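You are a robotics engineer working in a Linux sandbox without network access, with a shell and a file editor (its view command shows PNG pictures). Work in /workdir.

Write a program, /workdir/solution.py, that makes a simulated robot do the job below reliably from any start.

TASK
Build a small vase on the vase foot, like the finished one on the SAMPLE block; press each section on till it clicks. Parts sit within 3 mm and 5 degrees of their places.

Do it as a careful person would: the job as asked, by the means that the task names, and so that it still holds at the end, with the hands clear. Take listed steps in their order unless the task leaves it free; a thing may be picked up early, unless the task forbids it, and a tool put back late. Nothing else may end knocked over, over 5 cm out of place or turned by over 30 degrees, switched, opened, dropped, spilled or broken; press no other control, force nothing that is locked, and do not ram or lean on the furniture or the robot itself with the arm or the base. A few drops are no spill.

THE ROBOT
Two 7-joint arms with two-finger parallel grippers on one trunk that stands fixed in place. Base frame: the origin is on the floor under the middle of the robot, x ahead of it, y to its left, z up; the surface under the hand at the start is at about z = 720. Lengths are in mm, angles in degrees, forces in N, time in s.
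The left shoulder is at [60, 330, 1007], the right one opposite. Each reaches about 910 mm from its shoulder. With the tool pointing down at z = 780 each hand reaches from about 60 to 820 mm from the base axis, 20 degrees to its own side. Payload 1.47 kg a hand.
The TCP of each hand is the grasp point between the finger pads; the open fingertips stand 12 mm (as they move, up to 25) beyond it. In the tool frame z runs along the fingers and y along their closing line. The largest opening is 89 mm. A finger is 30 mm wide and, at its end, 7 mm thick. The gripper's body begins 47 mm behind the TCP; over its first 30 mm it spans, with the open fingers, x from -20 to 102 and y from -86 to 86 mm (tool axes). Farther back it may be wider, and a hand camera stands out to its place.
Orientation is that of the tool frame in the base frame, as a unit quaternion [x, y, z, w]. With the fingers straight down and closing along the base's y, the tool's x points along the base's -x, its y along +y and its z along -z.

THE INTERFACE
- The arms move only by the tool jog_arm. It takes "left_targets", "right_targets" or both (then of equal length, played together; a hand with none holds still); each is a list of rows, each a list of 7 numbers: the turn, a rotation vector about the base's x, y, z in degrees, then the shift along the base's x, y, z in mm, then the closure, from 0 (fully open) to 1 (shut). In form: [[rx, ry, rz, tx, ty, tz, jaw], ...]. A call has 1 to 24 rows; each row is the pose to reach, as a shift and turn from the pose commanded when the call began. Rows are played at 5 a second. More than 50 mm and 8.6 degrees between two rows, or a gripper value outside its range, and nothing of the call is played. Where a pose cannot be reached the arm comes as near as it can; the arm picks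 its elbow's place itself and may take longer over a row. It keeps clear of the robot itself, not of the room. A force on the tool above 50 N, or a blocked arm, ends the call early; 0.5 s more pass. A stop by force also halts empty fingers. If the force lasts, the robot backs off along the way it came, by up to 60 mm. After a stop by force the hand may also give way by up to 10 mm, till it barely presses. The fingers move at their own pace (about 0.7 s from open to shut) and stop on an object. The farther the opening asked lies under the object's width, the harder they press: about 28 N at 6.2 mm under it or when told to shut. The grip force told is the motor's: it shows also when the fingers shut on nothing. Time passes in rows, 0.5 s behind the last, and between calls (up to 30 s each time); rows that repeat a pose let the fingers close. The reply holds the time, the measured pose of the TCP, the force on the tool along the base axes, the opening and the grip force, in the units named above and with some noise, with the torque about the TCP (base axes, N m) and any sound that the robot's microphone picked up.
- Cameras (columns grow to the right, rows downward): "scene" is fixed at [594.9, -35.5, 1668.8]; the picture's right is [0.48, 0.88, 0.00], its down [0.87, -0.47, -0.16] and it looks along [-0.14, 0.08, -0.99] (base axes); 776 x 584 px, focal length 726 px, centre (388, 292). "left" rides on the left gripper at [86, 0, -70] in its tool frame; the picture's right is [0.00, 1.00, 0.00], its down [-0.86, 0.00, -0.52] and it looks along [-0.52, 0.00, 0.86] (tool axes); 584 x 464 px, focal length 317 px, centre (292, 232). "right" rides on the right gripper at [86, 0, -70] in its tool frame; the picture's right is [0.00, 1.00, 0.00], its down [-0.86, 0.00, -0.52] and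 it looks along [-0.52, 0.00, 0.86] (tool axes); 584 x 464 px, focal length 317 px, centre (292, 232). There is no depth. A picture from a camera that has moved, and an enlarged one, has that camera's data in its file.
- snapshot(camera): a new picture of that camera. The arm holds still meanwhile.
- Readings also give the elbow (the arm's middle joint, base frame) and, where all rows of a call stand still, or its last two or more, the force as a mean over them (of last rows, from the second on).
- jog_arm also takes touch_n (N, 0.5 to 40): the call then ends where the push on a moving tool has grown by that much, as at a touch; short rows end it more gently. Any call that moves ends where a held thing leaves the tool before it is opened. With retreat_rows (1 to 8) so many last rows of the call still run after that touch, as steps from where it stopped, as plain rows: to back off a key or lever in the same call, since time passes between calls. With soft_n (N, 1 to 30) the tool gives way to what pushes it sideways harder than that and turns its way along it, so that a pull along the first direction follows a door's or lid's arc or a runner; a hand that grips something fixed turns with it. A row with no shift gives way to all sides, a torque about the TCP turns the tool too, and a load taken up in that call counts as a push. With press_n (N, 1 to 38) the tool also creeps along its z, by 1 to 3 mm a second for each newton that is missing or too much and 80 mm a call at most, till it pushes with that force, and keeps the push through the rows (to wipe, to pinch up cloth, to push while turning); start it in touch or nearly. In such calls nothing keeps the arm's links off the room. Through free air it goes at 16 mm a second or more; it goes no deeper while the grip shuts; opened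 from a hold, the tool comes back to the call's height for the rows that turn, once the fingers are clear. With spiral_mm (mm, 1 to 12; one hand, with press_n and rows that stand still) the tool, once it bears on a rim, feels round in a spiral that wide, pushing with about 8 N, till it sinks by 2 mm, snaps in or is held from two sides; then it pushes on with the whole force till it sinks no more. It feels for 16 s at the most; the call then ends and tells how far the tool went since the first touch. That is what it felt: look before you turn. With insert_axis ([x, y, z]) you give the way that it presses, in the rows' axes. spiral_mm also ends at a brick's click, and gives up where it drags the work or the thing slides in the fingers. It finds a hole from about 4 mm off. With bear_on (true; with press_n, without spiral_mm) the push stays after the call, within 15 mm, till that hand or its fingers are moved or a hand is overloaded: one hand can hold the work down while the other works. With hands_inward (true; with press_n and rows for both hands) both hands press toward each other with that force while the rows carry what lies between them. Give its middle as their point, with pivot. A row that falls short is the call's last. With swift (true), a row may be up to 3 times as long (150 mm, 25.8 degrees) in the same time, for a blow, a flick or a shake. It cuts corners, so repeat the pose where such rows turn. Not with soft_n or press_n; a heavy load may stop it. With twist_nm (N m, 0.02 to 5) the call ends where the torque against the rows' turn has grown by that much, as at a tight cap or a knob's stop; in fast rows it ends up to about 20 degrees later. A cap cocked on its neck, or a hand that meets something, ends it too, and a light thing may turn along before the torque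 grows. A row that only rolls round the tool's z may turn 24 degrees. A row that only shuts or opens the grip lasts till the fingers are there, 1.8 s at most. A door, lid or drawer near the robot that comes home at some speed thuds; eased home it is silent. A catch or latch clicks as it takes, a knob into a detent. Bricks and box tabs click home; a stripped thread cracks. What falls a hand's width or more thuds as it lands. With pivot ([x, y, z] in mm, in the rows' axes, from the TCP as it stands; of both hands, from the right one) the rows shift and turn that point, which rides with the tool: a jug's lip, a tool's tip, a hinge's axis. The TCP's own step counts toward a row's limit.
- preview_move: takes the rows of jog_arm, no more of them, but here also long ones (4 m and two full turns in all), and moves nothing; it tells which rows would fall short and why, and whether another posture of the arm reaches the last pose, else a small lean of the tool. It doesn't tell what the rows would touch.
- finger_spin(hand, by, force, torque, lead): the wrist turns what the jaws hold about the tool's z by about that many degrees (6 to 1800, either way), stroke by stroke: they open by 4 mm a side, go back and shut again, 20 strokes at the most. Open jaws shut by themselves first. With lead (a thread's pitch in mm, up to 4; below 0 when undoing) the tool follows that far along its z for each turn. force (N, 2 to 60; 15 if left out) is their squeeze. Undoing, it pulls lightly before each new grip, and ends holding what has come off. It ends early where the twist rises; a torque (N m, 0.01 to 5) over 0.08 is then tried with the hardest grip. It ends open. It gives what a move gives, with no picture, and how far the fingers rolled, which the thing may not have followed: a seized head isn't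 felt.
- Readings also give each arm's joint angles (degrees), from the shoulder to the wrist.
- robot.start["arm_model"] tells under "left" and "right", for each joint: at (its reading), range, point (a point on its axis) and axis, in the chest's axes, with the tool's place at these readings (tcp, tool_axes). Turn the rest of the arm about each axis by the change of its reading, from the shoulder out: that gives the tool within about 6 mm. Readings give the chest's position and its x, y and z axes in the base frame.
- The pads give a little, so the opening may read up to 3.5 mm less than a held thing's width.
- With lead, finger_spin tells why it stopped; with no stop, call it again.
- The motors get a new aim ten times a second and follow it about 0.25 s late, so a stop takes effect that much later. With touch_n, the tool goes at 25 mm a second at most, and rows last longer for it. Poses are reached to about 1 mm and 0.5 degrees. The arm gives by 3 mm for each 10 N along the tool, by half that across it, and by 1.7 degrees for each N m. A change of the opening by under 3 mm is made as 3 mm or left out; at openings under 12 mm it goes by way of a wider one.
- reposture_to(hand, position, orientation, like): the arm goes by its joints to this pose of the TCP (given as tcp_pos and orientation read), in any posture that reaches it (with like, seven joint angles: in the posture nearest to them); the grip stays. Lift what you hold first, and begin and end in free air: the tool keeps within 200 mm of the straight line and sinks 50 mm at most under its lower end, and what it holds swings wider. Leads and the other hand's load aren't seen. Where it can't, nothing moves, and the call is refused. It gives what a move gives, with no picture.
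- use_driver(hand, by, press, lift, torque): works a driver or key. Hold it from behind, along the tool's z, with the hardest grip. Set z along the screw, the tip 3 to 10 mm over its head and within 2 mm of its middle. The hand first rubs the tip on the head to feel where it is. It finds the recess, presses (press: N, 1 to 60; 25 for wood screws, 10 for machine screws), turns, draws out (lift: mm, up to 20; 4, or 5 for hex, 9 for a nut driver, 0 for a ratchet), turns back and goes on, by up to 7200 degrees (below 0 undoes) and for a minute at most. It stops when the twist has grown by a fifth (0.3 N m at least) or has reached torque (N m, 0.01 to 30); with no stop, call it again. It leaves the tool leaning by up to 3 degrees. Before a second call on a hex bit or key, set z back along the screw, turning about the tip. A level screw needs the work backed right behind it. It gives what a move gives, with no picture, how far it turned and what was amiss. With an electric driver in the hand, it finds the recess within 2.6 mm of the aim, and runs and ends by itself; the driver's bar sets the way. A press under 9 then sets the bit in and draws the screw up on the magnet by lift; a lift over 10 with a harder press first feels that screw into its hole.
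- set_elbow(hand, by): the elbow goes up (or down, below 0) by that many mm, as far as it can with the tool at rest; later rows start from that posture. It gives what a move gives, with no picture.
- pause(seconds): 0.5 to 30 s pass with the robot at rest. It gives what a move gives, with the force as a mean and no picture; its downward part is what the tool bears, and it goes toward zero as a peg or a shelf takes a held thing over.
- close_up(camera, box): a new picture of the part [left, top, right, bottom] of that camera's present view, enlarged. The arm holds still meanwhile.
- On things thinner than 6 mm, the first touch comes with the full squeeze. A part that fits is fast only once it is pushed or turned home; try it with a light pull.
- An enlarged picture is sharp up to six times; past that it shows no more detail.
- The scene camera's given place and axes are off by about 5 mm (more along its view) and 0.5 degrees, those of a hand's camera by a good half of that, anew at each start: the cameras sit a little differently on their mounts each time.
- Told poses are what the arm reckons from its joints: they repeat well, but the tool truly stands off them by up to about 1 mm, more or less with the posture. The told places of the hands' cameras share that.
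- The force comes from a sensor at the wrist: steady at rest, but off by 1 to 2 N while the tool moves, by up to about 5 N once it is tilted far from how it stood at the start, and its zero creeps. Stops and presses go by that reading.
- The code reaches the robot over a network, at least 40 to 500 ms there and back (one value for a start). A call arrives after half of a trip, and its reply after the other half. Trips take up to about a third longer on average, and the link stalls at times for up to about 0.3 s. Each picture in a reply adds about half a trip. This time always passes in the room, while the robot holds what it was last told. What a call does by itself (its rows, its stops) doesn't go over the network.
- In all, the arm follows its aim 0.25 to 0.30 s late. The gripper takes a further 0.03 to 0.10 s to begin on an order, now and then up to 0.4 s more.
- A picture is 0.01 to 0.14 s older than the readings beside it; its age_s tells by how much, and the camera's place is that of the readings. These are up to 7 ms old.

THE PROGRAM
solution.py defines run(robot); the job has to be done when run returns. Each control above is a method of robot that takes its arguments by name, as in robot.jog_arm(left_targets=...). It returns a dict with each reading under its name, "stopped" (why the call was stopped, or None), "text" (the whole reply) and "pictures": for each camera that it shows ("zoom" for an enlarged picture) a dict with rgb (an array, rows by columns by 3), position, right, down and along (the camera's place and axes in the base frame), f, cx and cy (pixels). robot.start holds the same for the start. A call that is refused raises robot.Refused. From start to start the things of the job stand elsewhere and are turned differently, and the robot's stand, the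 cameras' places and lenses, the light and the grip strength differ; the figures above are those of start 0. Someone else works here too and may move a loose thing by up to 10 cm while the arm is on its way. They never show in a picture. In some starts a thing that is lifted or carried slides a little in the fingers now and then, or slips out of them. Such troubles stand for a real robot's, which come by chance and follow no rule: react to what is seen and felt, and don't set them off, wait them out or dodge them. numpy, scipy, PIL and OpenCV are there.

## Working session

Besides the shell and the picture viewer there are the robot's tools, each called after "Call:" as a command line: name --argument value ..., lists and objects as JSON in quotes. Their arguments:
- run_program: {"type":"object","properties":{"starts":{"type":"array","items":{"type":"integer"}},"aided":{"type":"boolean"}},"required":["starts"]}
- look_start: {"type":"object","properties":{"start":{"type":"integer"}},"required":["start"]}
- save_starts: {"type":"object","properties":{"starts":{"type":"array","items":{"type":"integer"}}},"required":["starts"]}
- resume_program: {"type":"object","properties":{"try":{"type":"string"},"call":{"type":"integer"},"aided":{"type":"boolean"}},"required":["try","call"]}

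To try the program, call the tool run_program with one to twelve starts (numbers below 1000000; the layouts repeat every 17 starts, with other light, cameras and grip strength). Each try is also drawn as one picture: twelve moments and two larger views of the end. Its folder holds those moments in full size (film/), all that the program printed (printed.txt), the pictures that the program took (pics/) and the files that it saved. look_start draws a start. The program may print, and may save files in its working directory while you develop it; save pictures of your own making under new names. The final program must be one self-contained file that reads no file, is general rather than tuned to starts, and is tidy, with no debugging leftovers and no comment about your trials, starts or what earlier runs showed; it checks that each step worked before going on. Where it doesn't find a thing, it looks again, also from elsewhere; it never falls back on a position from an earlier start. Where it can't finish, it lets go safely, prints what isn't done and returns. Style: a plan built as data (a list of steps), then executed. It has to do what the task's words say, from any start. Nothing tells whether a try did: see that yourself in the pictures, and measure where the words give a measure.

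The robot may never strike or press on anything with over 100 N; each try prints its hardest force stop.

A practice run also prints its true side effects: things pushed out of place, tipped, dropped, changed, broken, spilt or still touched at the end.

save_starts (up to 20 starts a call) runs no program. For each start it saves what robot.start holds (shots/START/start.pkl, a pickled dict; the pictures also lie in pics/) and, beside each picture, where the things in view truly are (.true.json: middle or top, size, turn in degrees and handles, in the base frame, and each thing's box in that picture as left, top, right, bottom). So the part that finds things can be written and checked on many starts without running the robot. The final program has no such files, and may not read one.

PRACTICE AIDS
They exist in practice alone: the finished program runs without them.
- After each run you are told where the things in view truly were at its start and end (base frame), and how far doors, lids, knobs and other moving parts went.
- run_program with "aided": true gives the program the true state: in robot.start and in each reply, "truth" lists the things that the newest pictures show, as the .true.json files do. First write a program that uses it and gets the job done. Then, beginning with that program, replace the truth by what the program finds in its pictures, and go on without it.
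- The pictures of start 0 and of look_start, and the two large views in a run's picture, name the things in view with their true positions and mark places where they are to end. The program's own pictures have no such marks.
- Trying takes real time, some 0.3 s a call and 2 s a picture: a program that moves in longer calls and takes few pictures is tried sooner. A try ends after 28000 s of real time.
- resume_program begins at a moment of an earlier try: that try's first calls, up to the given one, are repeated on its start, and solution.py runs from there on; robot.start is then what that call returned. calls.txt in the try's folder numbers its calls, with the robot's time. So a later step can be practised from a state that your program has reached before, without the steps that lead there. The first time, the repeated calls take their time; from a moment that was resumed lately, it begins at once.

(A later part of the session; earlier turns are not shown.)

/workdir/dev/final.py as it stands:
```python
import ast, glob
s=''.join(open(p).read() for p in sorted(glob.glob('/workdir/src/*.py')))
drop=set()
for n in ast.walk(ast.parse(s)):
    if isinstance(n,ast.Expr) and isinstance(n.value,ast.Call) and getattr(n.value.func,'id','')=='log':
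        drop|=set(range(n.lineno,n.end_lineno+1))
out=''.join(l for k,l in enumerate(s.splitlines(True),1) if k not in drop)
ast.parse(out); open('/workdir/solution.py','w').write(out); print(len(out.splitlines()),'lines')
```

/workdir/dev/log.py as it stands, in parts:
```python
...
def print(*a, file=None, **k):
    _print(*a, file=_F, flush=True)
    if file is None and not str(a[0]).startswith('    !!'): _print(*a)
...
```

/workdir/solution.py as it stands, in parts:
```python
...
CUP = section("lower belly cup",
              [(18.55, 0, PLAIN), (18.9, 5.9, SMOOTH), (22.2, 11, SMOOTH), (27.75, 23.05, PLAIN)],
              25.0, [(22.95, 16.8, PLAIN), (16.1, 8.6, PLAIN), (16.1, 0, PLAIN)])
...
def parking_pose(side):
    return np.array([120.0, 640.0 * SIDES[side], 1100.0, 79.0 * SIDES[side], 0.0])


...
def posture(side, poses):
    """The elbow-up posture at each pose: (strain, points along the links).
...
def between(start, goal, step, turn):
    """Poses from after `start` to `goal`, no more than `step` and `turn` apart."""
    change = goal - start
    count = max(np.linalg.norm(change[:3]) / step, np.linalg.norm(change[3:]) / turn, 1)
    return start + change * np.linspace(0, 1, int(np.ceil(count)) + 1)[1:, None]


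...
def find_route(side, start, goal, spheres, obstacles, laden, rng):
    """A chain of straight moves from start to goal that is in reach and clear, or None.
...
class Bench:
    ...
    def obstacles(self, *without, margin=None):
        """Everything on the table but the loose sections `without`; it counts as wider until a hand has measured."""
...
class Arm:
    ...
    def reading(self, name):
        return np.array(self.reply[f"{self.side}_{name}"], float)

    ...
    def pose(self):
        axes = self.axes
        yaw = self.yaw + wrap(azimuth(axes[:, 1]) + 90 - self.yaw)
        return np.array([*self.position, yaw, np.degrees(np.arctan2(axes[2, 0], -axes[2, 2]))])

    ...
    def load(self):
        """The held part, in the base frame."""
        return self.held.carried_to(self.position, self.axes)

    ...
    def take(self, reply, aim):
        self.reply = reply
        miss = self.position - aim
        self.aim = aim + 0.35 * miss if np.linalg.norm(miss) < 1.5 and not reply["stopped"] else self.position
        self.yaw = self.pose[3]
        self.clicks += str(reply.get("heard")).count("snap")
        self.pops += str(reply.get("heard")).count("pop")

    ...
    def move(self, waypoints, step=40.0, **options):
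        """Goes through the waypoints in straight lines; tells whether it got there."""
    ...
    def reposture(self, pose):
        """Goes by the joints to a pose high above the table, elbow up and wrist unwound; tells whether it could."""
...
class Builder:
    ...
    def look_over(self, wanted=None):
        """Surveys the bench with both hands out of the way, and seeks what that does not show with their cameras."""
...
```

Call:
run_program --starts '[92,93,94,95,96,97,98,99,100,101,102,103]'

```text
start 92: the program ran to its end; ended at 892 s after 489 calls; force stops 0; side effects: none; picture: runs/029_start92/film.png
truly, at the start (base frame, mm): vase foot middle [568.0, -88.0, 737.0], turned -39.0 degrees; lower belly cup middle [483.0, -32.0, 736.0], turned -119.0 degrees; belly ring middle [638.0, -16.0, 736.0], turned 128.0 degrees; shoulder ring middle [596.0, -209.0, 736.0], turned -46.0 degrees; neck cone middle [663.0, 112.0, 740.0], turned -8.0 degrees; neck collar middle [551.0, 77.0, 733.0], turned -117.0 degrees; neck bead middle [750.0, 92.0, 733.0], turned -29.0 degrees; throat tube middle [642.0, -105.0, 730.0], turned 131.0 degrees; fluted mouth middle [757.0, 258.0, 734.0], turned 177.0 degrees; small sample vase middle [785.0, -49.0, 857.0], turned -135.0 degrees; hammer middle [764.0, -240.0, 736.0], turned -127.0 degrees; sample block middle [785.0, -49.0, 734.0], turned -135.0 degrees
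truly, at the end (base frame, mm): vase foot middle [568.0, -88.0, 737.0], turned -39.0 degrees; lower belly cup middle [568.0, -88.0, 762.0], turned -117.0 degrees; belly ring middle [568.0, -88.0, 785.0], turned 163.0 degrees; shoulder ring middle [568.0, -88.0, 809.0], turned -53.0 degrees; neck cone middle [568.0, -88.0, 837.0], turned -28.0 degrees; neck collar middle [568.0, -88.0, 863.0], turned -132.0 degrees; neck bead middle [568.0, -88.0, 880.0], turned -20.0 degrees; throat tube middle [568.0, -88.0, 901.0], turned -5.0 degrees; fluted mouth middle [568.0, -88.0, 922.0], turned 143.0 degrees
put on the shoulder ring: the right hand stopped short: stopped in row 5 (right hand): the held thing left the tool; the commanded pose is now the measured one
put on the throat tube: the right hand stopped short: stopped in row 17 (right hand): the held thing left the tool; the commanded pose is now the measured one
The vase is built; every section clicked.

start 93: the program ran to its end; ended at 574 s after 318 calls; force stops 0; side effects: none; picture: runs/029_start93/film.png
truly, at the start (base frame, mm): vase foot middle [550.0, 45.0, 737.0], turned -157.0 degrees; lower belly cup middle [396.0, -5.0, 736.0], turned 92.0 degrees; belly ring middle [642.0, 156.0, 736.0], turned -24.0 degrees; shoulder ring middle [393.0, -171.0, 736.0], turned 90.0 degrees; neck cone middle [469.0, 86.0, 740.0], turned -91.0 degrees; neck collar middle [550.0, -153.0, 733.0], turned -135.0 degrees; neck bead middle [589.0, -40.0, 733.0], turned -29.0 degrees; throat tube middle [411.0, -82.0, 730.0], turned 105.0 degrees; fluted mouth middle [521.0, 167.0, 734.0], turned -123.0 degrees; small sample vase middle [714.0, -49.0, 857.0], turned -135.0 degrees; sample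 block middle [714.0, -49.0, 734.0], turned -135.0 degrees; hammer middle [693.0, -240.0, 736.0], turned -127.0 degrees
truly, at the end (base frame, mm): vase foot middle [551.0, 45.0, 737.0], turned -158.0 degrees; lower belly cup middle [551.0, 45.0, 762.0], turned 106.0 degrees; belly ring middle [551.0, 45.0, 785.0], turned -39.0 degrees; shoulder ring middle [551.0, 45.0, 809.0], turned 115.0 degrees; neck cone middle [551.0, 45.0, 837.0], turned -61.0 degrees; neck collar middle [551.0, 45.0, 863.0], turned -120.0 degrees; neck bead middle [551.0, 45.0, 880.0], turned 50.0 degrees; throat tube middle [551.0, 45.0, 901.0], turned 44.0 degrees; fluted mouth middle [551.0, 45.0, 922.0], turned -134.0 degrees
The vase is built; every section clicked.

start 94: the program ran to its end; ended at 1561 s after 631 calls; force stops 0; side effects: none; picture: runs/029_start94/film.png
truly, at the start (base frame, mm): vase foot middle [560.0, -169.0, 737.0], turned 64.0 degrees; lower belly cup middle [635.0, -223.0, 736.0], turned -128.0 degrees; belly ring middle [667.0, 65.0, 736.0], turned 99.0 degrees; shoulder ring middle [433.0, -227.0, 736.0], turned -126.0 degrees; neck cone middle [811.0, 123.0, 740.0], turned -115.0 degrees; neck collar middle [562.0, -35.0, 733.0], turned -37.0 degrees; neck bead middle [716.0, -25.0, 733.0], turned -144.0 degrees; throat tube middle [719.0, -97.0, 730.0], turned -10.0 degrees; fluted mouth middle [765.0, 201.0, 734.0], turned 27.0 degrees; small sample vase middle [785.0, -120.0, 857.0], turned -135.0 degrees
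truly, at the end (base frame, mm): vase foot middle [561.0, -169.0, 737.0], turned 63.0 degrees; lower belly cup middle [561.0, -169.0, 762.0], turned -163.0 degrees; belly ring middle [561.0, -169.0, 785.0], turned 76.0 degrees; shoulder ring middle [561.0, -169.0, 809.0], turned -118.0 degrees; neck cone middle [561.0, -169.0, 837.0], turned -104.0 degrees; neck collar middle [561.0, -169.0, 863.0], turned -51.0 degrees; neck bead middle [561.0, -169.0, 880.0], turned -73.0 degrees; throat tube middle [561.0, -169.0, 901.0], turned 17.0 degrees; fluted mouth middle [561.0, -169.0, 922.0], turned -8.0 degrees
put on the lower belly cup: the right hand stopped short: stopped in row 7 (right hand): the held thing left the tool; the commanded pose is now the measured one
put on the neck cone: the left hand stopped short: stopped in row 7 (left hand): the held thing left the tool; the commanded pose is now the measured one
put on the neck bead: the right hand stopped short: stopped in row 4 (right hand): the held thing left the tool; the commanded pose is now the measured one
put on the neck bead: the neck bead will not lie so that a hand can set it on the vase
put on the neck bead: the neck bead will not lie so that a hand can set it on the vase
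The vase is built; every section clicked.

start 95: the program ran to its end; ended at 677 s after 372 calls; force stops 0; side effects: none; picture: runs/029_start95/film.png
truly, at the start (base frame, mm): vase foot middle [528.0, -54.0, 737.0], turned -5.0 degrees; lower belly cup middle [344.0, -84.0, 736.0], turned -12.0 degrees; belly ring middle [782.0, 123.0, 736.0], turned -133.0 degrees; shoulder ring middle [651.0, 13.0, 736.0], turned -109.0 degrees; neck cone middle [697.0, 157.0, 740.0], turned -43.0 degrees; neck collar middle [463.0, -240.0, 733.0], turned -81.0 degrees; neck bead middle [495.0, 35.0, 733.0], turned -89.0 degrees; throat tube middle [459.0, -106.0, 730.0], turned 91.0 degrees; fluted mouth middle [580.0, 163.0, 734.0], turned -9.0 degrees; small sample vase middle [714.0, -49.0, 857.0], turned -135.0 degrees; hammer middle [693.0, -240.0, 736.0], turned -127.0 degrees; sample block middle [714.0, -49.0, 734.0], turned -135.0 degrees
truly, at the end (base frame, mm): vase foot middle [529.0, -56.0, 737.0], turned -4.0 degrees; lower belly cup middle [529.0, -56.0, 762.0], turned 6.0 degrees; belly ring middle [529.0, -56.0, 785.0], turned -110.0 degrees; shoulder ring middle [529.0, -56.0, 809.0], turned -148.0 degrees; neck cone middle [529.0, -56.0, 837.0], turned -67.0 degrees; neck collar middle [529.0, -56.0, 863.0], turned -65.0 degrees; neck bead middle [529.0, -56.0, 880.0], turned 159.0 degrees; throat tube middle [529.0, -56.0, 901.0], turned 66.0 degrees; fluted mouth middle [530.0, -56.0, 922.0], turned -30.0 degrees
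put on the throat tube: the left hand stopped short: out of reach
The vase is built; every section clicked.

start 96: the program ran to its end; ended at 673 s after 390 calls; force stops 0; side effects: none; picture: runs/029_start96/film.png
truly, at the start (base frame, mm): vase foot middle [463.0, -189.0, 737.0], turned -151.0 degrees; lower belly cup middle [407.0, -91.0, 736.0], turned -12.0 degrees; belly ring middle [634.0, -68.0, 736.0], turned 39.0 degrees; shoulder ring middle [599.0, -165.0, 736.0], turned -171.0 degrees; neck cone middle [712.0, 34.0, 740.0], turned -32.0 degrees; neck collar middle [487.0, -71.0, 733.0], turned -78.0 degrees; neck bead middle [527.0, -31.0, 733.0], turned 95.0 degrees; throat tube middle [503.0, -299.0, 730.0], turned -98.0 degrees; fluted mouth middle [630.0, 108.0, 734.0], turned 123.0 degrees; hammer middle [693.0, -311.0, 736.0], turned -127.0 degrees; small sample vase middle [714.0, -120.0, 857.0], turned -135.0 degrees; marker pen middle [792.0, -396.0, 729.0], turned -120.0 degrees; sample block middle [714.0, -120.0, 734.0], turned -135.0 degrees
truly, at the end (base frame, mm): vase foot middle [464.0, -189.0, 737.0], turned -150.0 degrees; lower belly cup middle [464.0, -189.0, 762.0], turned -10.0 degrees; belly ring middle [464.0, -189.0, 785.0], turned 66.0 degrees; shoulder ring middle [464.0, -189.0, 809.0], turned 101.0 degrees; neck cone middle [464.0, -189.0, 837.0], turned -61.0 degrees; neck collar middle [464.0, -189.0, 863.0], turned -160.0 degrees; neck bead middle [464.0, -189.0, 880.0], turned 81.0 degrees; throat tube middle [464.0, -189.0, 901.0], turned 38.0 degrees; fluted mouth middle [464.0, -189.0, 922.0], turned 104.0 degrees
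The vase is built; every section clicked.

start 97: the program ran to its end; ended at 563 s after 347 calls; force stops 0; side effects: none; picture: runs/029_start97/film.png
truly, at the start (base frame, mm): vase foot middle [377.0, 345.0, 737.0], turned -4.0 degrees; lower belly cup middle [282.0, 124.0, 736.0], turned 158.0 degrees; belly ring middle [391.0, 449.0, 736.0], turned -22.0 degrees; shoulder ring middle [414.0, 134.0, 736.0], turned -160.0 degrees; neck cone middle [291.0, 345.0, 740.0], turned -26.0 degrees; neck collar middle [362.0, 220.0, 733.0], turned -48.0 degrees; neck bead middle [362.0, 599.0, 733.0], turned -8.0 degrees; throat tube middle [427.0, 238.0, 730.0], turned -82.0 degrees; fluted mouth middle [295.0, 465.0, 734.0], turned -21.0 degrees; small sample vase middle [540.0, 370.0, 857.0], turned -90.0 degrees; sample block middle [540.0, 370.0, 734.0], turned -90.0 degrees; hammer middle [660.0, 220.0, 736.0], turned -82.0 degrees
truly, at the end (base frame, mm): vase foot middle [378.0, 345.0, 737.0], turned -5.0 degrees; lower belly cup middle [378.0, 345.0, 762.0], turned 80.0 degrees; belly ring middle [378.0, 345.0, 785.0], turned -41.0 degrees; shoulder ring middle [378.0, 345.0, 809.0], turned -129.0 degrees; neck cone middle [378.0, 345.0, 837.0], turned 48.0 degrees; neck collar middle [378.0, 345.0, 863.0], turned -104.0 degrees; neck bead middle [378.0, 345.0, 880.0], turned -46.0 degrees; throat tube middle [378.0, 345.0, 901.0], turned -70.0 degrees; fluted mouth middle [378.0, 345.0, 922.0], turned -107.0 degrees
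put on the fluted mouth: the fluted mouth is not where it seemed to be
The vase is built; every section clicked.

start 98: the program ran to its end; ended at 647 s after 412 calls; force stops 0; side effects: none; picture: runs/029_start98/film.png
truly, at the start (base frame, mm): vase foot middle [591.0, -148.0, 737.0], turned 120.0 degrees; lower belly cup middle [511.0, -209.0, 736.0], turned -37.0 degrees; belly ring middle [722.0, 108.0, 736.0], turned -9.0 degrees; shoulder ring middle [327.0, -197.0, 736.0], turned -108.0 degrees; neck cone middle [520.0, 61.0, 740.0], turned 169.0 degrees; neck collar middle [452.0, -12.0, 733.0], turned 2.0 degrees; neck bead middle [523.0, -60.0, 733.0], turned -55.0 degrees; throat tube middle [411.0, -91.0, 730.0], turned 134.0 degrees; fluted mouth middle [596.0, 159.0, 734.0], turned -151.0 degrees; small sample vase middle [679.0, -85.0, 857.0], turned -135.0 degrees; hammer middle [658.0, -276.0, 736.0], turned -127.0 degrees; sample block middle [679.0, -85.0, 734.0], turned -135.0 degrees
truly, at the end (base frame, mm): vase foot middle [591.0, -147.0, 737.0], turned 120.0 degrees; lower belly cup middle [591.0, -147.0, 762.0], turned -63.0 degrees; belly ring middle [591.0, -147.0, 785.0], turned 35.0 degrees; shoulder ring middle [591.0, -147.0, 809.0], turned -146.0 degrees; neck cone middle [591.0, -147.0, 837.0], turned 120.0 degrees; neck collar middle [591.0, -147.0, 863.0], turned -50.0 degrees; neck bead middle [591.0, -147.0, 880.0], turned -128.0 degrees; throat tube middle [591.0, -147.0, 901.0], turned -147.0 degrees; fluted mouth middle [591.0, -147.0, 922.0], turned -175.0 degrees
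put on the belly ring: the left hand stopped short: stopped in row 1 (left hand): the arm was blocked (arm near the robot's body); the commanded pose is now the measured one
The vase is built; every section clicked.

start 99: the program ran to its end; ended at 539 s after 302 calls; force stops 0; side effects: none; picture: runs/029_start99/film.png
truly, at the start (base frame, mm): vase foot middle [608.0, 75.0, 737.0], turned 40.0 degrees; lower belly cup middle [483.0, 63.0, 736.0], turned -162.0 degrees; belly ring middle [736.0, 88.0, 736.0], turned -179.0 degrees; shoulder ring middle [550.0, -80.0, 736.0], turned 127.0 degrees; neck cone middle [563.0, 15.0, 740.0], turned 50.0 degrees; neck collar middle [420.0, -33.0, 733.0], turned 114.0 degrees; neck bead middle [617.0, 246.0, 733.0], turned 82.0 degrees; throat tube middle [414.0, -156.0, 730.0], turned -148.0 degrees; fluted mouth middle [671.0, 173.0, 734.0], turned 82.0 degrees; small sample vase middle [714.0, -49.0, 857.0], turned -135.0 degrees; hammer middle [693.0, -240.0, 736.0], turned -127.0 degrees; sample block middle [714.0, -49.0, 734.0], turned -135.0 degrees
truly, at the end (base frame, mm): vase foot middle [609.0, 75.0, 737.0], turned 38.0 degrees; lower belly cup middle [609.0, 75.0, 762.0], turned -160.0 degrees; belly ring middle [609.0, 75.0, 785.0], turned 172.0 degrees; shoulder ring middle [609.0, 75.0, 809.0], turned 141.0 degrees; neck cone middle [609.0, 75.0, 837.0], turned 146.0 degrees; neck collar middle [609.0, 75.0, 863.0], turned 135.0 degrees; neck bead middle [609.0, 75.0, 880.0], turned 65.0 degrees; throat tube middle [609.0, 75.0, 901.0], turned 50.0 degrees; fluted mouth middle [609.0, 75.0, 922.0], turned 41.0 degrees
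The vase is built; every section clicked.

start 100: the program ran to its end; ended at 624 s after 361 calls; force stops 0; side effects: none; picture: runs/029_start100/film.png
truly, at the start (base frame, mm): vase foot middle [585.0, -121.0, 737.0], turned -72.0 degrees; lower belly cup middle [384.0, -123.0, 736.0], turned 110.0 degrees; belly ring middle [820.0, 42.0, 736.0], turned -89.0 degrees; shoulder ring middle [544.0, -275.0, 736.0], turned -20.0 degrees; neck cone middle [650.0, 18.0, 740.0], turned -127.0 degrees; neck collar middle [481.0, -154.0, 733.0], turned -139.0 degrees; neck bead middle [687.0, 167.0, 733.0], turned -72.0 degrees; throat tube middle [564.0, -45.0, 730.0], turned 94.0 degrees; fluted mouth middle [540.0, 59.0, 734.0], turned -54.0 degrees; small sample vase middle [750.0, -85.0, 857.0], turned -135.0 degrees; hammer middle [728.0, -276.0, 736.0], turned -127.0 degrees
truly, at the end (base frame, mm): vase foot middle [586.0, -121.0, 737.0], turned -71.0 degrees; lower belly cup middle [586.0, -121.0, 762.0], turned 99.0 degrees; belly ring middle [586.0, -121.0, 785.0], turned -133.0 degrees; shoulder ring middle [586.0, -121.0, 809.0], turned -3.0 degrees; neck cone middle [586.0, -121.0, 837.0], turned -137.0 degrees; neck collar middle [586.0, -121.0, 863.0], turned -94.0 degrees; neck bead middle [586.0, -121.0, 880.0], turned -67.0 degrees; throat tube middle [586.0, -121.0, 901.0], turned 32.0 degrees; fluted mouth middle [586.0, -121.0, 922.0], turned -71.0 degrees
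The vase is built; every section clicked.

start 101: the program ran to its end; ended at 829 s after 418 calls; force stops 0; side effects: none; picture: runs/029_start101/film.png
truly, at the start (base frame, mm): vase foot middle [688.0, -162.0, 737.0], turned 80.0 degrees; lower belly cup middle [598.0, -8.0, 736.0], turned 16.0 degrees; belly ring middle [629.0, 140.0, 736.0], turned -88.0 degrees; shoulder ring middle [564.0, -98.0, 736.0], turned 65.0 degrees; neck cone middle [515.0, -20.0, 740.0], turned -85.0 degrees; neck collar middle [451.0, -134.0, 733.0], turned -166.0 degrees; neck bead middle [476.0, 91.0, 733.0], turned 156.0 degrees; throat tube middle [541.0, 65.0, 730.0], turned -107.0 degrees; fluted mouth middle [398.0, -30.0, 734.0], turned 36.0 degrees; small sample vase middle [690.0, 20.0, 857.0], turned -90.0 degrees
truly, at the end (base frame, mm): vase foot middle [689.0, -162.0, 737.0], turned 79.0 degrees; lower belly cup middle [689.0, -162.0, 762.0], turned 31.0 degrees; belly ring middle [689.0, -162.0, 785.0], turned -128.0 degrees; shoulder ring middle [689.0, -162.0, 809.0], turned 58.0 degrees; neck cone middle [689.0, -162.0, 837.0], turned -101.0 degrees; neck collar middle [689.0, -162.0, 863.0], turned 142.0 degrees; neck bead middle [689.0, -162.0, 880.0], turned 125.0 degrees; throat tube middle [689.0, -162.0, 901.0], turned -105.0 degrees; fluted mouth middle [689.0, -162.0, 922.0], turned 16.0 degrees
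put on the lower belly cup: the right hand stopped short: stopped in row 5 (right hand): the held thing left the tool; the commanded pose is now the measured one
put on the neck collar: the right hand stopped short: stopped in row 4 (right hand): the held thing left the tool; the commanded pose is now the measured one
put on the neck collar: the right hand stopped short: stopped in row 15 (right hand): the held thing left the tool; the commanded pose is now the measured one
The vase is built; every section clicked.

start 102: the program ran to its end; ended at 659 s after 376 calls; force stops 0; side effects: none; picture: runs/029_start102/film.png
truly, at the start (base frame, mm): vase foot middle [553.0, -65.0, 737.0], turned -129.0 degrees; lower belly cup middle [339.0, -127.0, 736.0], turned 4.0 degrees; belly ring middle [644.0, 28.0, 736.0], turned -171.0 degrees; shoulder ring middle [443.0, -190.0, 736.0], turned -16.0 degrees; neck cone middle [759.0, 55.0, 740.0], turned 25.0 degrees; neck collar middle [546.0, -196.0, 733.0], turned -120.0 degrees; neck bead middle [567.0, 176.0, 733.0], turned -70.0 degrees; throat tube middle [532.0, 6.0, 730.0], turned 103.0 degrees; fluted mouth middle [531.0, 85.0, 734.0], turned 49.0 degrees; small sample vase middle [679.0, -85.0, 857.0], turned -135.0 degrees; hammer middle [658.0, -276.0, 736.0], turned -127.0 degrees; sample block middle [679.0, -85.0, 734.0], turned -135.0 degrees
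truly, at the end (base frame, mm): vase foot middle [554.0, -66.0, 737.0], turned -128.0 degrees; lower belly cup middle [554.0, -66.0, 762.0], turned 2.0 degrees; belly ring middle [554.0, -66.0, 785.0], turned 171.0 degrees; shoulder ring middle [554.0, -66.0, 809.0], turned -15.0 degrees; neck cone middle [554.0, -66.0, 837.0], turned -22.0 degrees; neck collar middle [554.0, -66.0, 863.0], turned -112.0 degrees; neck bead middle [554.0, -66.0, 880.0], turned -91.0 degrees; throat tube middle [554.0, -66.0, 901.0], turned -14.0 degrees; fluted mouth middle [554.0, -66.0, 922.0], turned 38.0 degrees
put on the lower belly cup: the left hand stopped short: stopped in row 5 (left hand): the held thing left the tool; the commanded pose is now the measured one
put on the throat tube: the left hand stopped short: stopped in row 22 (left hand): the held thing left the tool; the commanded pose is now the measured one
The vase is built; every section clicked.

start 103: the program ran to its end; ended at 321 s after 166 calls; force stops 0; side effects: none; picture: runs/029_start103/film.png
truly, at the start (base frame, mm): vase foot middle [412.0, 36.0, 737.0], turned -112.0 degrees; lower belly cup middle [290.0, 116.0, 736.0], turned -180.0 degrees; belly ring middle [366.0, 360.0, 736.0], turned 153.0 degrees; shoulder ring middle [297.0, 193.0, 736.0], turned -99.0 degrees; neck cone middle [252.0, 425.0, 740.0], turned -164.0 degrees; neck collar middle [449.0, 238.0, 733.0], turned -135.0 degrees; neck bead middle [367.0, 490.0, 733.0], turned -58.0 degrees; throat tube middle [243.0, 44.0, 730.0], turned -143.0 degrees; fluted mouth middle [439.0, 563.0, 734.0], turned -18.0 degrees; hammer middle [610.0, 170.0, 736.0], turned -82.0 degrees; small sample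 vase middle [490.0, 320.0, 857.0], turned -90.0 degrees; sample block middle [490.0, 320.0, 734.0], turned -90.0 degrees; spanner middle [570.0, 450.0, 725.0], turned -85.0 degrees; marker pen middle [740.0, 180.0, 729.0], turned -75.0 degrees; dot punch middle [714.0, 530.0, 789.0], turned -90.0 degrees
truly, at the end (base frame, mm): vase foot middle [412.0, 36.0, 737.0], turned -112.0 degrees; lower belly cup middle [412.0, 36.0, 762.0], turned 164.0 degrees; belly ring middle [412.0, 36.0, 785.0], turned 73.0 degrees; shoulder ring middle [412.0, 36.0, 809.0], turned -119.0 degrees; neck cone middle [252.0, 425.0, 740.0], turned -164.0 degrees; neck collar middle [449.0, 238.0, 733.0], turned -135.0 degrees; neck bead middle [367.0, 490.0, 733.0], turned -58.0 degrees; throat tube middle [243.0, 44.0, 730.0], turned -143.0 degrees; fluted mouth middle [439.0, 563.0, 734.0], turned -18.0 degrees; small sample vase middle [490.0, 320.0, 857.0], turned -90.0 degrees; sample block middle [490.0, 320.0, 734.0], turned -90.0 degrees; hammer middle [610.0, 170.0, 736.0], turned -82.0 degrees; spanner middle [570.0, 450.0, 725.0], turned -85.0 degrees
put on the neck cone: the right hand stopped short: out of reach
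put on the neck cone: the right hand stopped short: out of reach
put on the neck cone: the right hand stopped short: out of reach
put on the neck cone: the right hand stopped short: out of reach
put on the neck cone: the right hand stopped short: out of reach
put on the neck cone: the right hand stopped short: out of reach
put on the neck cone: the right hand stopped short: out of reach
put on the neck cone: the right hand stopped short: out of reach
take the hands clear: the right hand stopped short: out of reach
take the hands clear: the right hand stopped short: out of reach
take the hands clear: the right hand stopped short: out of reach
take the hands clear: the right hand stopped short: out of reach
take the hands clear: the right hand stopped short: out of reach
take the hands clear: the right hand stopped short: out of reach
take the hands clear: the right hand stopped short: out of reach
take the hands clear: the right hand stopped short: out of reach
Not done: put on the neck cone; press home the neck cone; put on the neck collar; press home the neck collar; put on the neck bead; press home the neck bead; put on the throat tube; press home the throat tube; put on the fluted mouth; press home the fluted mouth; take the hands clear
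```

```bash
cd /workdir; ls runs/029_start103; sed -n '140,166p' runs/029_start103/calls.txt | cut -c1-260
```

```text
calls.txt
film
film.png
pics
printed.txt
solution.py
140 275.7 s jog_arm
141 276.0 s snapshot
142 277.1 s close_up
143 277.9 s close_up
144 278.5 s close_up
145 279.0 s close_up
146 279.5 s close_up
147 280.0 s close_up
148 291.9 s jog_arm
149 295.4 s jog_arm
150 295.8 s close_up
151 299.0 s jog_arm
152 300.4 s jog_arm
153 301.8 s jog_arm
154 303.3 s jog_arm
155 305.4 s jog_arm
156 306.8 s jog_arm
157 308.1 s jog_arm
158 309.3 s jog_arm
159 310.7 s jog_arm
160 311.9 s jog_arm
161 313.3 s jog_arm
162 315.6 s jog_arm
163 316.9 s jog_arm
164 318.3 s jog_arm
165 319.5 s jog_arm
166 320.9 s jog_arm
```

View /workdir/runs/029_start103/film.png

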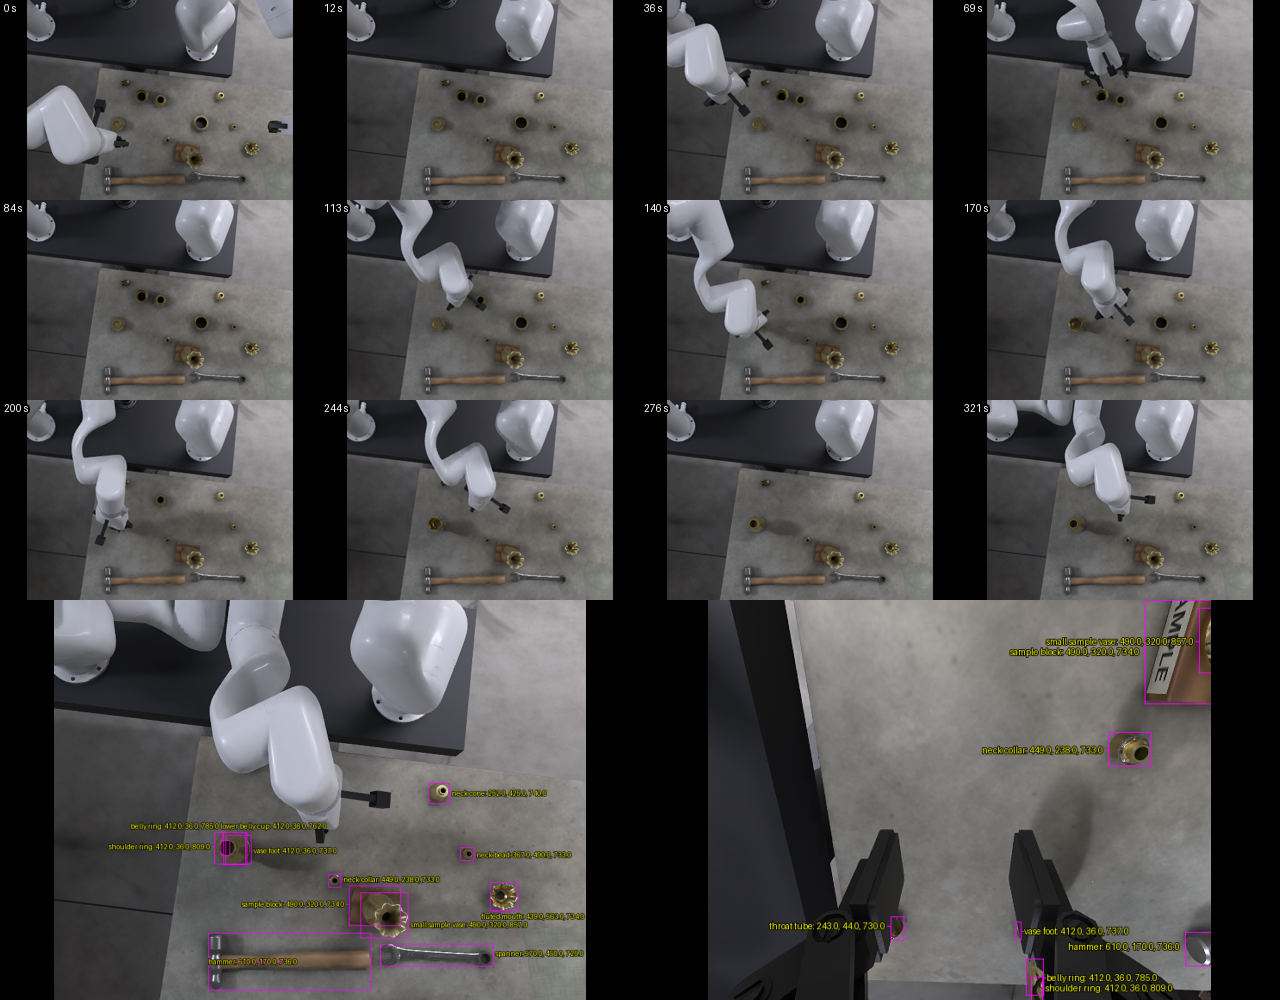

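```bash
cd /workdir && cat > dev/x11.py <<'E'

def run(robot):
    a = Arm(robot, 'right') if False else None
    s = robot.start
    np.set_printoptions(precision=1, suppress=True, linewidth=200)
    def show(t, r): print(t, r['right_tcp_pos'], r['right_joint angles'], 'elbow', r['right_elbow'], '|', r['text'][:420].replace('\n', ' ') if t != 'start' else '')
    show('start', s)
    print(s['right_orientation'], s.get('text', '')[:600])
    jaw = 1 - s['right_gripper_width'] / 88.9
    for name, d in (('up', [0, 0, 1]), ('back', [0, -1, 0]), ('out', [1, 0, 0])):
        rows = [[0, 0, 0, *(np.array(d) * 20.0 * k), jaw] for k in range(1, 6)]
        print(name, robot.preview_move(right_targets=[[float(x) for x in r] for r in rows])['text'][:500])
    r = robot.set_elbow(hand='right', by=150); show('elbow', r)
    r = robot.set_elbow(hand='right', by=150); show('elbow', r)
E
cat src/*.py dev/x11.py | grep -v "^ *log(" > /dev/null; python3 dev/final.py; cat dev/x11.py >> solution.py; python3 - <<'E'
import pickle,glob
s=pickle.load(open(sorted(glob.glob('/workdir/shots/*/start.pkl'))[0],'rb'))
for j in s['arm_model']['right']['joints'] if isinstance(s['arm_model']['right'],dict) and 'joints' in s['arm_model']['right'] else [s['arm_model']['right']]: print(j)
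print({k:v for k,v in s['arm_model']['right'].items() if k!='joints'})
E
```

```text
2091 lines
{'at': [96.86, -32.14, -68.39, 119.99, -30.79, 75.32, -139.52], 'range': [[-175.0, 175.0], [-116.0, 118.0], [-175.0, 175.0], [-3.0, 181.0], [-175.0, 175.0], [-95.0, 178.0], [-175.0, 175.0]], 'point': [[60.0, -330.0, 0.0], [60.0, -330.0, 0.0], [78.6, -484.8, 248.1], [125.1, -462.7, 258.4], [415.6, -266.7, 236.0], [415.6, -266.7, 236.0], [473.4, -217.3, 138.9]], 'axis': [[0.0, 0.0, 1.0], [-0.9928, -0.1194, 0.0], [0.0635, -0.5282, 0.8467], [-0.4596, 0.7376, 0.4947], [0.7355, 0.6283, -0.2536], [-0.6497, 0.7602, -0.0006], [0.0003, -0.0006, -1.0]], 'slides': [False, False, False, False, False, False, False], 'tcp': [473.4, -217.4, -10.9], 'tool_axes': [[-1.0, -0.0007, -0.0003], [-0.0007, 1.0, -0.0006], [0.0003, -0.0006, -1.0]]}
{'at': [96.86, -32.14, -68.39, 119.99, -30.79, 75.32, -139.52], 'range': [[-175.0, 175.0], [-116.0, 118.0], [-175.0, 175.0], [-3.0, 181.0], [-175.0, 175.0], [-95.0, 178.0], [-175.0, 175.0]], 'point': [[60.0, -330.0, 0.0], [60.0, -330.0, 0.0], [78.6, -484.8, 248.1], [125.1, -462.7, 258.4], [415.6, -266.7, 236.0], [415.6, -266.7, 236.0], [473.4, -217.3, 138.9]], 'axis': [[0.0, 0.0, 1.0], [-0.9928, -0.1194, 0.0], [0.0635, -0.5282, 0.8467], [-0.4596, 0.7376, 0.4947], [0.7355, 0.6283, -0.2536], [-0.6497, 0.7602, -0.0006], [0.0003, -0.0006, -1.0]], 'slides': [False, False, False, False, False, False, False], 'tcp': [473.4, -217.4, -10.9], 'tool_axes': [[-1.0, -0.0007, -0.0003], [-0.0007, 1.0, -0.0006], [0.0003, -0.0006, -1.0]]}
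```

Call:
resume_program --try "029_start103" --call 151

```text
start 103: the program ran to its end; ended at 302 s after 5 calls; force stops 0; side effects: none; picture: runs/030_start103/film.png
truly, at the start (base frame, mm): vase foot middle [412.0, 36.0, 737.0], turned -112.0 degrees; lower belly cup middle [290.0, 116.0, 736.0], turned -180.0 degrees; belly ring middle [366.0, 360.0, 736.0], turned 153.0 degrees; shoulder ring middle [297.0, 193.0, 736.0], turned -99.0 degrees; neck cone middle [252.0, 425.0, 740.0], turned -164.0 degrees; neck collar middle [449.0, 238.0, 733.0], turned -135.0 degrees; neck bead middle [367.0, 490.0, 733.0], turned -58.0 degrees; throat tube middle [243.0, 44.0, 730.0], turned -143.0 degrees; fluted mouth middle [439.0, 563.0, 734.0], turned -18.0 degrees; hammer middle [610.0, 170.0, 736.0], turned -82.0 degrees; small sample vase middle [490.0, 320.0, 857.0], turned -90.0 degrees; sample block middle [490.0, 320.0, 734.0], turned -90.0 degrees; spanner middle [570.0, 450.0, 725.0], turned -85.0 degrees; marker pen middle [740.0, 180.0, 729.0], turned -75.0 degrees; dot punch middle [714.0, 530.0, 789.0], turned -90.0 degrees
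truly, at the end (base frame, mm): vase foot middle [412.0, 36.0, 737.0], turned -112.0 degrees; lower belly cup middle [412.0, 36.0, 762.0], turned 164.0 degrees; belly ring middle [412.0, 36.0, 785.0], turned 73.0 degrees; shoulder ring middle [412.0, 36.0, 809.0], turned -119.0 degrees; neck cone middle [252.0, 425.0, 740.0], turned -164.0 degrees; neck collar middle [449.0, 238.0, 733.0], turned -135.0 degrees; neck bead middle [367.0, 490.0, 733.0], turned -58.0 degrees; throat tube middle [243.0, 44.0, 730.0], turned -143.0 degrees; fluted mouth middle [439.0, 563.0, 734.0], turned -18.0 degrees; small sample vase middle [490.0, 320.0, 857.0], turned -90.0 degrees; sample block middle [490.0, 320.0, 734.0], turned -90.0 degrees; spanner middle [570.0, 450.0, 725.0], turned -85.0 degrees
start [258.3, 422.4, 804.7] [-99.4, -111.0, 21.2, 47.0, 171.9, 98.0, -38.1] elbow [125.9, -46.1, 947.9] | 
[0.595, 0.785, 0.103, -0.139] time_s: 299.0
left_tcp_pos: [119.7, 640.1, 1100.1]
left_orientation: [0.772, 0.636, 0.0, 0.0]
left_wrist_force: [0.2, -0.3, 0.1]
left_torque: [0.05, 0.03, 0.0]
left_gripper_width: 88.8
left_finger_force: 0.1
left_joint angles: [-75.8, -31.1, -2.4, 123.7, -1.1, 87.4, 1.2]
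left_elbow: [32.1, 226.9, 1284.9]
right_tcp_pos: [258.3, 422.4, 804.7]
right_orientation: [0.595, 0.785, 0.103, -0.139]
right_wrist_force: [0.2, -1.0, 0.1]
right_torque: [0.12, 0.03, 0.01]
right_gripper_width: 50.2
right_finger_force: 0.0
right_joint angles: [-99.4, -111.0, 21.2, 47.0, 171.9, 98.0, -38.1]
right_elbow: [125.9, 
up every row is in reach
back right hand would fall short: row 2, 3, 4, 5 (row 2: the arm would meet the other arm; short by 20.0 mm and 0.0 degrees; another posture of the arm reaches the last pose)
out right hand would fall short: row 3, 4, 5 (row 3: the arm is stretched; short by 15.0 mm and 0.0 degrees; no clear posture reaches the last pose from here; it does with the tool turned by [26.0, -13.0, -7.0] degrees about the base axes)
elbow [258.8, 422.2, 804.9] [-99.4, -111.0, 21.2, 47.2, 171.9, 97.9, -38.2] elbow [125.9, -46.1, 947.9] | time_s: 301.1 left_tcp_pos: [119.7, 640.1, 1100.1] left_orientation: [0.772, 0.636, 0.001, 0.001] left_wrist_force: [0.2, -0.4, 0.1] left_torque: [0.05, 0.01, 0.0] left_gripper_width: 88.8 left_finger_force: 0.0 left_joint angles: [-75.8, -31.1, -2.4, 123.7, -1.1, 87.4, 1.2] left_elbow: [32.0, 227.9, 1284.9] right_tcp_pos: [258.8, 422.2, 804.9] right_orientation: [0.595, 0.785, 0.104, -0.139] right_wrist_force: [0.8,
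elbow [258.8, 422.2, 804.9] [-99.4, -111.0, 21.2, 47.2, 171.9, 97.9, -38.2] elbow [125.9, -46.1, 947.9] | time_s: 302.2 left_tcp_pos: [119.7, 640.1, 1100.1] left_orientation: [0.772, 0.636, 0.001, 0.001] left_wrist_force: [0.2, -0.4, 0.1] left_torque: [0.05, 0.02, 0.0] left_gripper_width: 88.8 left_finger_force: 0.0 left_joint angles: [-75.8, -31.1, -2.4, 123.7, -1.1, 87.4, 1.2] left_elbow: [32.0, 227.9, 1284.9] right_tcp_pos: [258.8, 422.2, 804.9] right_orientation: [0.595, 0.785, 0.104, -0.139] right_wrist_force: [0.9,
```

```bash
cd /workdir && cat > dev/x11.py <<'E'

def run(robot):
    np.set_printoptions(precision=0, suppress=True, linewidth=200)
    b = Builder(robot); b.look_over(CUP)
    a = b.arms['right']
    def show(t):
        strain, links = posture(a.side, a.pose[None])
        print(t, a.pose, 'j', a.reading('joint angles'), 'elbow', a.reading('elbow'), 'err', round(float(np.linalg.norm(links[0, -1] - a.reading('elbow')))), 'dz', round(float(links[0, -1, 2] - a.reading('elbow')[2])), 'strain', round(float(strain[0]), 2), 'OOR' * ('out of reach' in a.reply['text']), a.reply['stopped'] or '')
    goal = np.array([262, 390, 850, 100, 20.])
    route = find_route(a.side, a.pose, goal, a.spheres, b.bench.obstacles(), False, b.rng)
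    print(route)
    for fix in (False, True):
        show('parked')
        corners = [a.pose, *route]
        poses = np.concatenate([between(p, q, 45, 7.0) for p, q in zip(corners, corners[1:])])
        for k in range(3, len(poses) + 3, 4):
            a.move(poses[min(k, len(poses) - 1)], 45); show('  ')
            err = np.linalg.norm(posture(a.side, a.pose[None])[1][0, -1] - a.reading('elbow'))
            if fix and err > 50:
                t = a.reply['time_s']; a.take(robot.set_elbow(hand=a.side, by=100), a.aim); show(f'    set {a.reply["time_s"] - t:.1f}')
        for k in range(len(poses) - 5, -4, -4):
            a.move(poses[max(k, 0)], 45); show('  back')
        print(a.reposture(parking_pose(a.side)))
E
python3 dev/final.py; cat dev/x11.py >> solution.py
```

```text
2091 lines
```

Call:
run_program --starts '[103]' --aided true

```text
start 103: the program ran to its end; ended at 95 s after 50 calls; force stops 0; side effects: none; picture: runs/031_start103/film.png
truly, at the start (base frame, mm): vase foot middle [412.0, 36.0, 737.0], turned -112.0 degrees; lower belly cup middle [290.0, 116.0, 736.0], turned -180.0 degrees; belly ring middle [366.0, 360.0, 736.0], turned 153.0 degrees; shoulder ring middle [297.0, 193.0, 736.0], turned -99.0 degrees; neck cone middle [252.0, 425.0, 740.0], turned -164.0 degrees; neck collar middle [449.0, 238.0, 733.0], turned -135.0 degrees; neck bead middle [367.0, 490.0, 733.0], turned -58.0 degrees; throat tube middle [243.0, 44.0, 730.0], turned -143.0 degrees; fluted mouth middle [439.0, 563.0, 734.0], turned -18.0 degrees; hammer middle [610.0, 170.0, 736.0], turned -82.0 degrees; small sample vase middle [490.0, 320.0, 857.0], turned -90.0 degrees; sample block middle [490.0, 320.0, 734.0], turned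 -90.0 degrees; spanner middle [570.0, 450.0, 725.0], turned -85.0 degrees; marker pen middle [740.0, 180.0, 729.0], turned -75.0 degrees; dot punch middle [714.0, 530.0, 789.0], turned -90.0 degrees
truly, at the end (base frame, mm): vase foot middle [412.0, 36.0, 737.0], turned -112.0 degrees; lower belly cup middle [290.0, 116.0, 736.0], turned -180.0 degrees; belly ring middle [366.0, 360.0, 736.0], turned 153.0 degrees; shoulder ring middle [297.0, 193.0, 736.0], turned -99.0 degrees; neck cone middle [252.0, 425.0, 740.0], turned -164.0 degrees; neck collar middle [449.0, 238.0, 733.0], turned -135.0 degrees; neck bead middle [367.0, 490.0, 733.0], turned -58.0 degrees; throat tube middle [243.0, 44.0, 730.0], turned -143.0 degrees; fluted mouth middle [439.0, 563.0, 734.0], turned -18.0 degrees
.   1. 130.   0.  84.  -3.] elbow [  29. -210. 1277.] err 2 dz 0 strain 0.41  
True
parked [ 119. -640. 1100.  -79.    0.] j [-78. -31.  -1. 124.  -0.  87.   0.] elbow [  36. -226. 1285.] err 4 dz 0 strain 0.24  
   [ 204. -569. 1012.  -52.    4.] j [-65. -44.   4. 146.   3.  73. -11.] elbow [  -7. -180. 1255.] err 19 dz 1 strain 0.8  
   [ 288. -500.  925.  -24.    8.] j [-48. -43.   9. 162.  11.  54. -22.] elbow [ -44. -204. 1256.] err 36 dz 1 strain 0.93  
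   [ 348. -407.  858.    3.   10.] j [-30. -32.  16. 168.  20.  36. -34.] elbow [ -32. -261. 1281.] err 40 dz 3 strain 0.85  
   [ 337. -248.  857.   31.    7.] j [ -8. -35.  27. 167.  26.  41. -35.] elbow [ -65. -288. 1274.] err 74 dz 9 strain 0.85  
    set 1.3 [ 337. -248.  857.   31.    7.] j [ -1. -33.  19. 167.  20.  39. -30.] elbow [ -60. -311. 1279.] err 50 dz 4 strain 0.85 OOR 
   [325. -88. 855.  59.   4.] j [ 10. -16.  33. 152.  15.  38. -28.] elbow [  19. -309. 1301.] err 43 dz 3 strain 0.0  
   [315.  70. 854.  86.   1.] j [ 17.  12.  41. 126. -10.  44. -22.] elbow [ 144. -268. 1286.] err 37 dz 2 strain 0.0  
   [291. 230. 852.  96.   9.] j [ 34.  34.  38. 101. -22.  45. -16.] elbow [ 206. -194. 1228.] err 81 dz 14 strain 0.48  
    set 1.8 [291. 229. 852.  96.   9.] j [ 62.  28.   4. 102.   4.  43. -32.] elbow [ 141. -167. 1242.] err 9 dz 1 strain 0.47 OOR 
   [261. 390. 850. 100.  20.] j [ 67.  52.   9.  66.   4.  45. -31.] elbow [ 156.  -86. 1148.] err 17 dz 2 strain 1.0  
  back [291. 230. 852.  96.   9.] j [ 62.  28.   4. 102.   3.  43. -32.] elbow [ 140. -166. 1242.] err 8 dz 0 strain 0.47  
  back [314.  70. 854.  86.   1.] j [ 57.   9.   1. 126.   1.  44. -30.] elbow [ 113. -249. 1288.] err 1 dz 0 strain 0.0  
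  back [326. -89. 856.  59.   4.] j [ 51. -14.  -9. 152.  -1.  37. -16.] elbow [  55. -350. 1304.] err 11 dz 0 strain 0.0  
  back [ 337. -248.  856.   31.    7.] j [ 29. -33. -16. 168. -11.  38.  -8.] elbow [ -35. -399. 1280.] err 41 dz 3 strain 0.84  
  back [ 349. -408.  859.    4.   10.] j [  5. -34. -26. 167. -18.  36.  -8.] elbow [ -63. -364. 1276.] err 68 dz 8 strain 0.84  
  back [ 288. -499.  925.  -24.    8.] j [-12. -47. -26. 161. -21.  57.   4.] elbow [-123. -316. 1241.] err 103 dz 16 strain 0.93  
  back [ 204. -570. 1012.  -52.    4.] j [-25. -49. -25. 146. -20.  77.  13.] elbow [-123. -269. 1234.] err 130 dz 21 strain 0.82  
  back [ 140. -622. 1078.  -72.    1.] j [-31. -42. -29. 129. -20.  88.  19.] elbow [ -93. -268. 1254.] err 135 dz 23 strain 0.42  
True
```

```bash
cd /workdir && head -28 runs/031_start103/printed.txt | cut -c1-170
```

```text
[[ 351. -447.  859.   -3.   11.]
 [ 312.  110.  853.   93.    1.]
 [ 262.  390.  850.  100.   20.]]
parked [ 120. -640. 1100.  -79.   -0.] j [-76. -31.  -2. 124.  -1.  87.   1.] elbow [  33. -228. 1285.] err 7 dz 0 strain 0.22  
   [ 204. -570. 1012.  -52.    4.] j [-64. -44.   4. 147.   3.  73. -11.] elbow [  -8. -180. 1255.] err 17 dz 1 strain 0.81  
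   [ 288. -499.  925.  -24.    8.] j [-47. -43.   9. 162.  10.  54. -22.] elbow [ -44. -205. 1256.] err 35 dz 2 strain 0.93  
   [ 349. -407.  859.    3.   10.] j [-29. -32.  15. 167.  19.  36. -34.] elbow [ -32. -262. 1282.] err 39 dz 2 strain 0.85  
   [ 337. -248.  857.   31.    7.] j [ -8. -35.  27. 167.  26.  41. -35.] elbow [ -65. -289. 1274.] err 73 dz 9 strain 0.85  
   [326. -89. 855.  59.   4.] j [  2. -17.  41. 152.  20.  39. -32.] elbow [  10. -297. 1299.] err 58 dz 5 strain 0.0  
   [315.  70. 854.  87.   1.] j [  6.  15.  53. 126. -16.  45. -17.] elbow [ 161. -277. 1282.] err 57 dz 6 strain 0.0  
   [290. 230. 852.  96.   9.] j [ 28.  37.  46. 100. -29.  48. -12.] elbow [ 224. -201. 1219.] err 102 dz 23 strain 0.49  
   [262. 390. 851. 100.  20.] j [ 48.  59.  41.  66. -32.  49. -14.] elbow [ 215. -105. 1126.] err 83 dz 25 strain 0.99  
  back [290. 230. 852.  96.   9.] j [ 28.  37.  46. 100. -29.  47. -12.] elbow [ 224. -201. 1219.] err 101 dz 23 strain 0.49  
  back [315.  70. 854.  86.   1.] j [  7.  14.  52. 126. -15.  45. -18.] elbow [ 159. -277. 1282.] err 55 dz 6 strain 0.0  
  back [325. -89. 856.  59.   4.] j [ -3. -19.  46. 152.  24.  40. -35.] elbow [   1. -289. 1296.] err 71 dz 8 strain 0.0  
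  back [ 337. -248.  857.   31.    7.] j [-10. -35.  29. 166.  27.  42. -35.] elbow [ -63. -283. 1274.] err 79 dz 10 strain 0.83  
  back [ 348. -408.  859.    3.   10.] j [-31. -32.  17. 167.  21.  37. -36.] elbow [ -30. -258. 1281.] err 44 dz 3 strain 0.85  
  back [ 288. -500.  925.  -24.    8.] j [-50. -44.  12. 162.  13.  55. -24.] elbow [ -38. -197. 1255.] err 45 dz 2 strain 0.93  
  back [ 204. -570. 1012.  -51.    4.] j [-66. -44.   5. 147.   4.  73. -12.] elbow [  -2. -176. 1254.] err 25 dz 1 strain 0.81  
  back [ 141. -622. 1079.  -72.    1.] j [-75. -35.   1. 130.   0.  84.  -3.] elbow [  29. -210. 1277.] err 2 dz 0 strain 0.41  
True
parked [ 119. -640. 1100.  -79.    0.] j [-78. -31.  -1. 124.  -0.  87.   0.] elbow [  36. -226. 1285.] err 4 dz 0 strain 0.24  
   [ 204. -569. 1012.  -52.    4.] j [-65. -44.   4. 146.   3.  73. -11.] elbow [  -7. -180. 1255.] err 19 dz 1 strain 0.8  
   [ 288. -500.  925.  -24.    8.] j [-48. -43.   9. 162.  11.  54. -22.] elbow [ -44. -204. 1256.] err 36 dz 1 strain 0.93  
   [ 348. -407.  858.    3.   10.] j [-30. -32.  16. 168.  20.  36. -34.] elbow [ -32. -261. 1281.] err 40 dz 3 strain 0.85  
   [ 337. -248.  857.   31.    7.] j [ -8. -35.  27. 167.  26.  41. -35.] elbow [ -65. -288. 1274.] err 74 dz 9 strain 0.85  
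    set 1.3 [ 337. -248.  857.   31.    7.] j [ -1. -33.  19. 167.  20.  39. -30.] elbow [ -60. -311. 1279.] err 50 dz 4 strain 0.85 OOR 
   [325. -88. 855.  59.   4.] j [ 10. -16.  33. 152.  15.  38. -28.] elbow [  19. -309. 1301.] err 43 dz 3 strain 0.0  
```

```bash
cd /workdir && ls runs/029_start94/pics | wc -l; ls runs/029_start94/pics | grep scene | grep png | tr '\n' ' '; python3 - <<'E'
import glob
from PIL import Image, ImageDraw
fs=sorted(glob.glob('/workdir/runs/029_start94/pics/*scene*.png'))
print(len(fs))
E
```

```text
528
000_scene.png 007_scene.png 046_scene.png 077_scene.png 114_scene.png 146_scene.png 187_scene.png 227_scene.png 267_scene.png 290_scene.png 329_scene.png 361_scene.png 383_scene.png 397_scene.png 410_scene.png 424_scene.png 436_scene.png 448_scene.png 460_scene.png 473_scene.png 486_scene.png 499_scene.png 511_scene.png 524_scene.png 546_scene.png 579_scene.png 600_scene.png 631_scene.png 28
```

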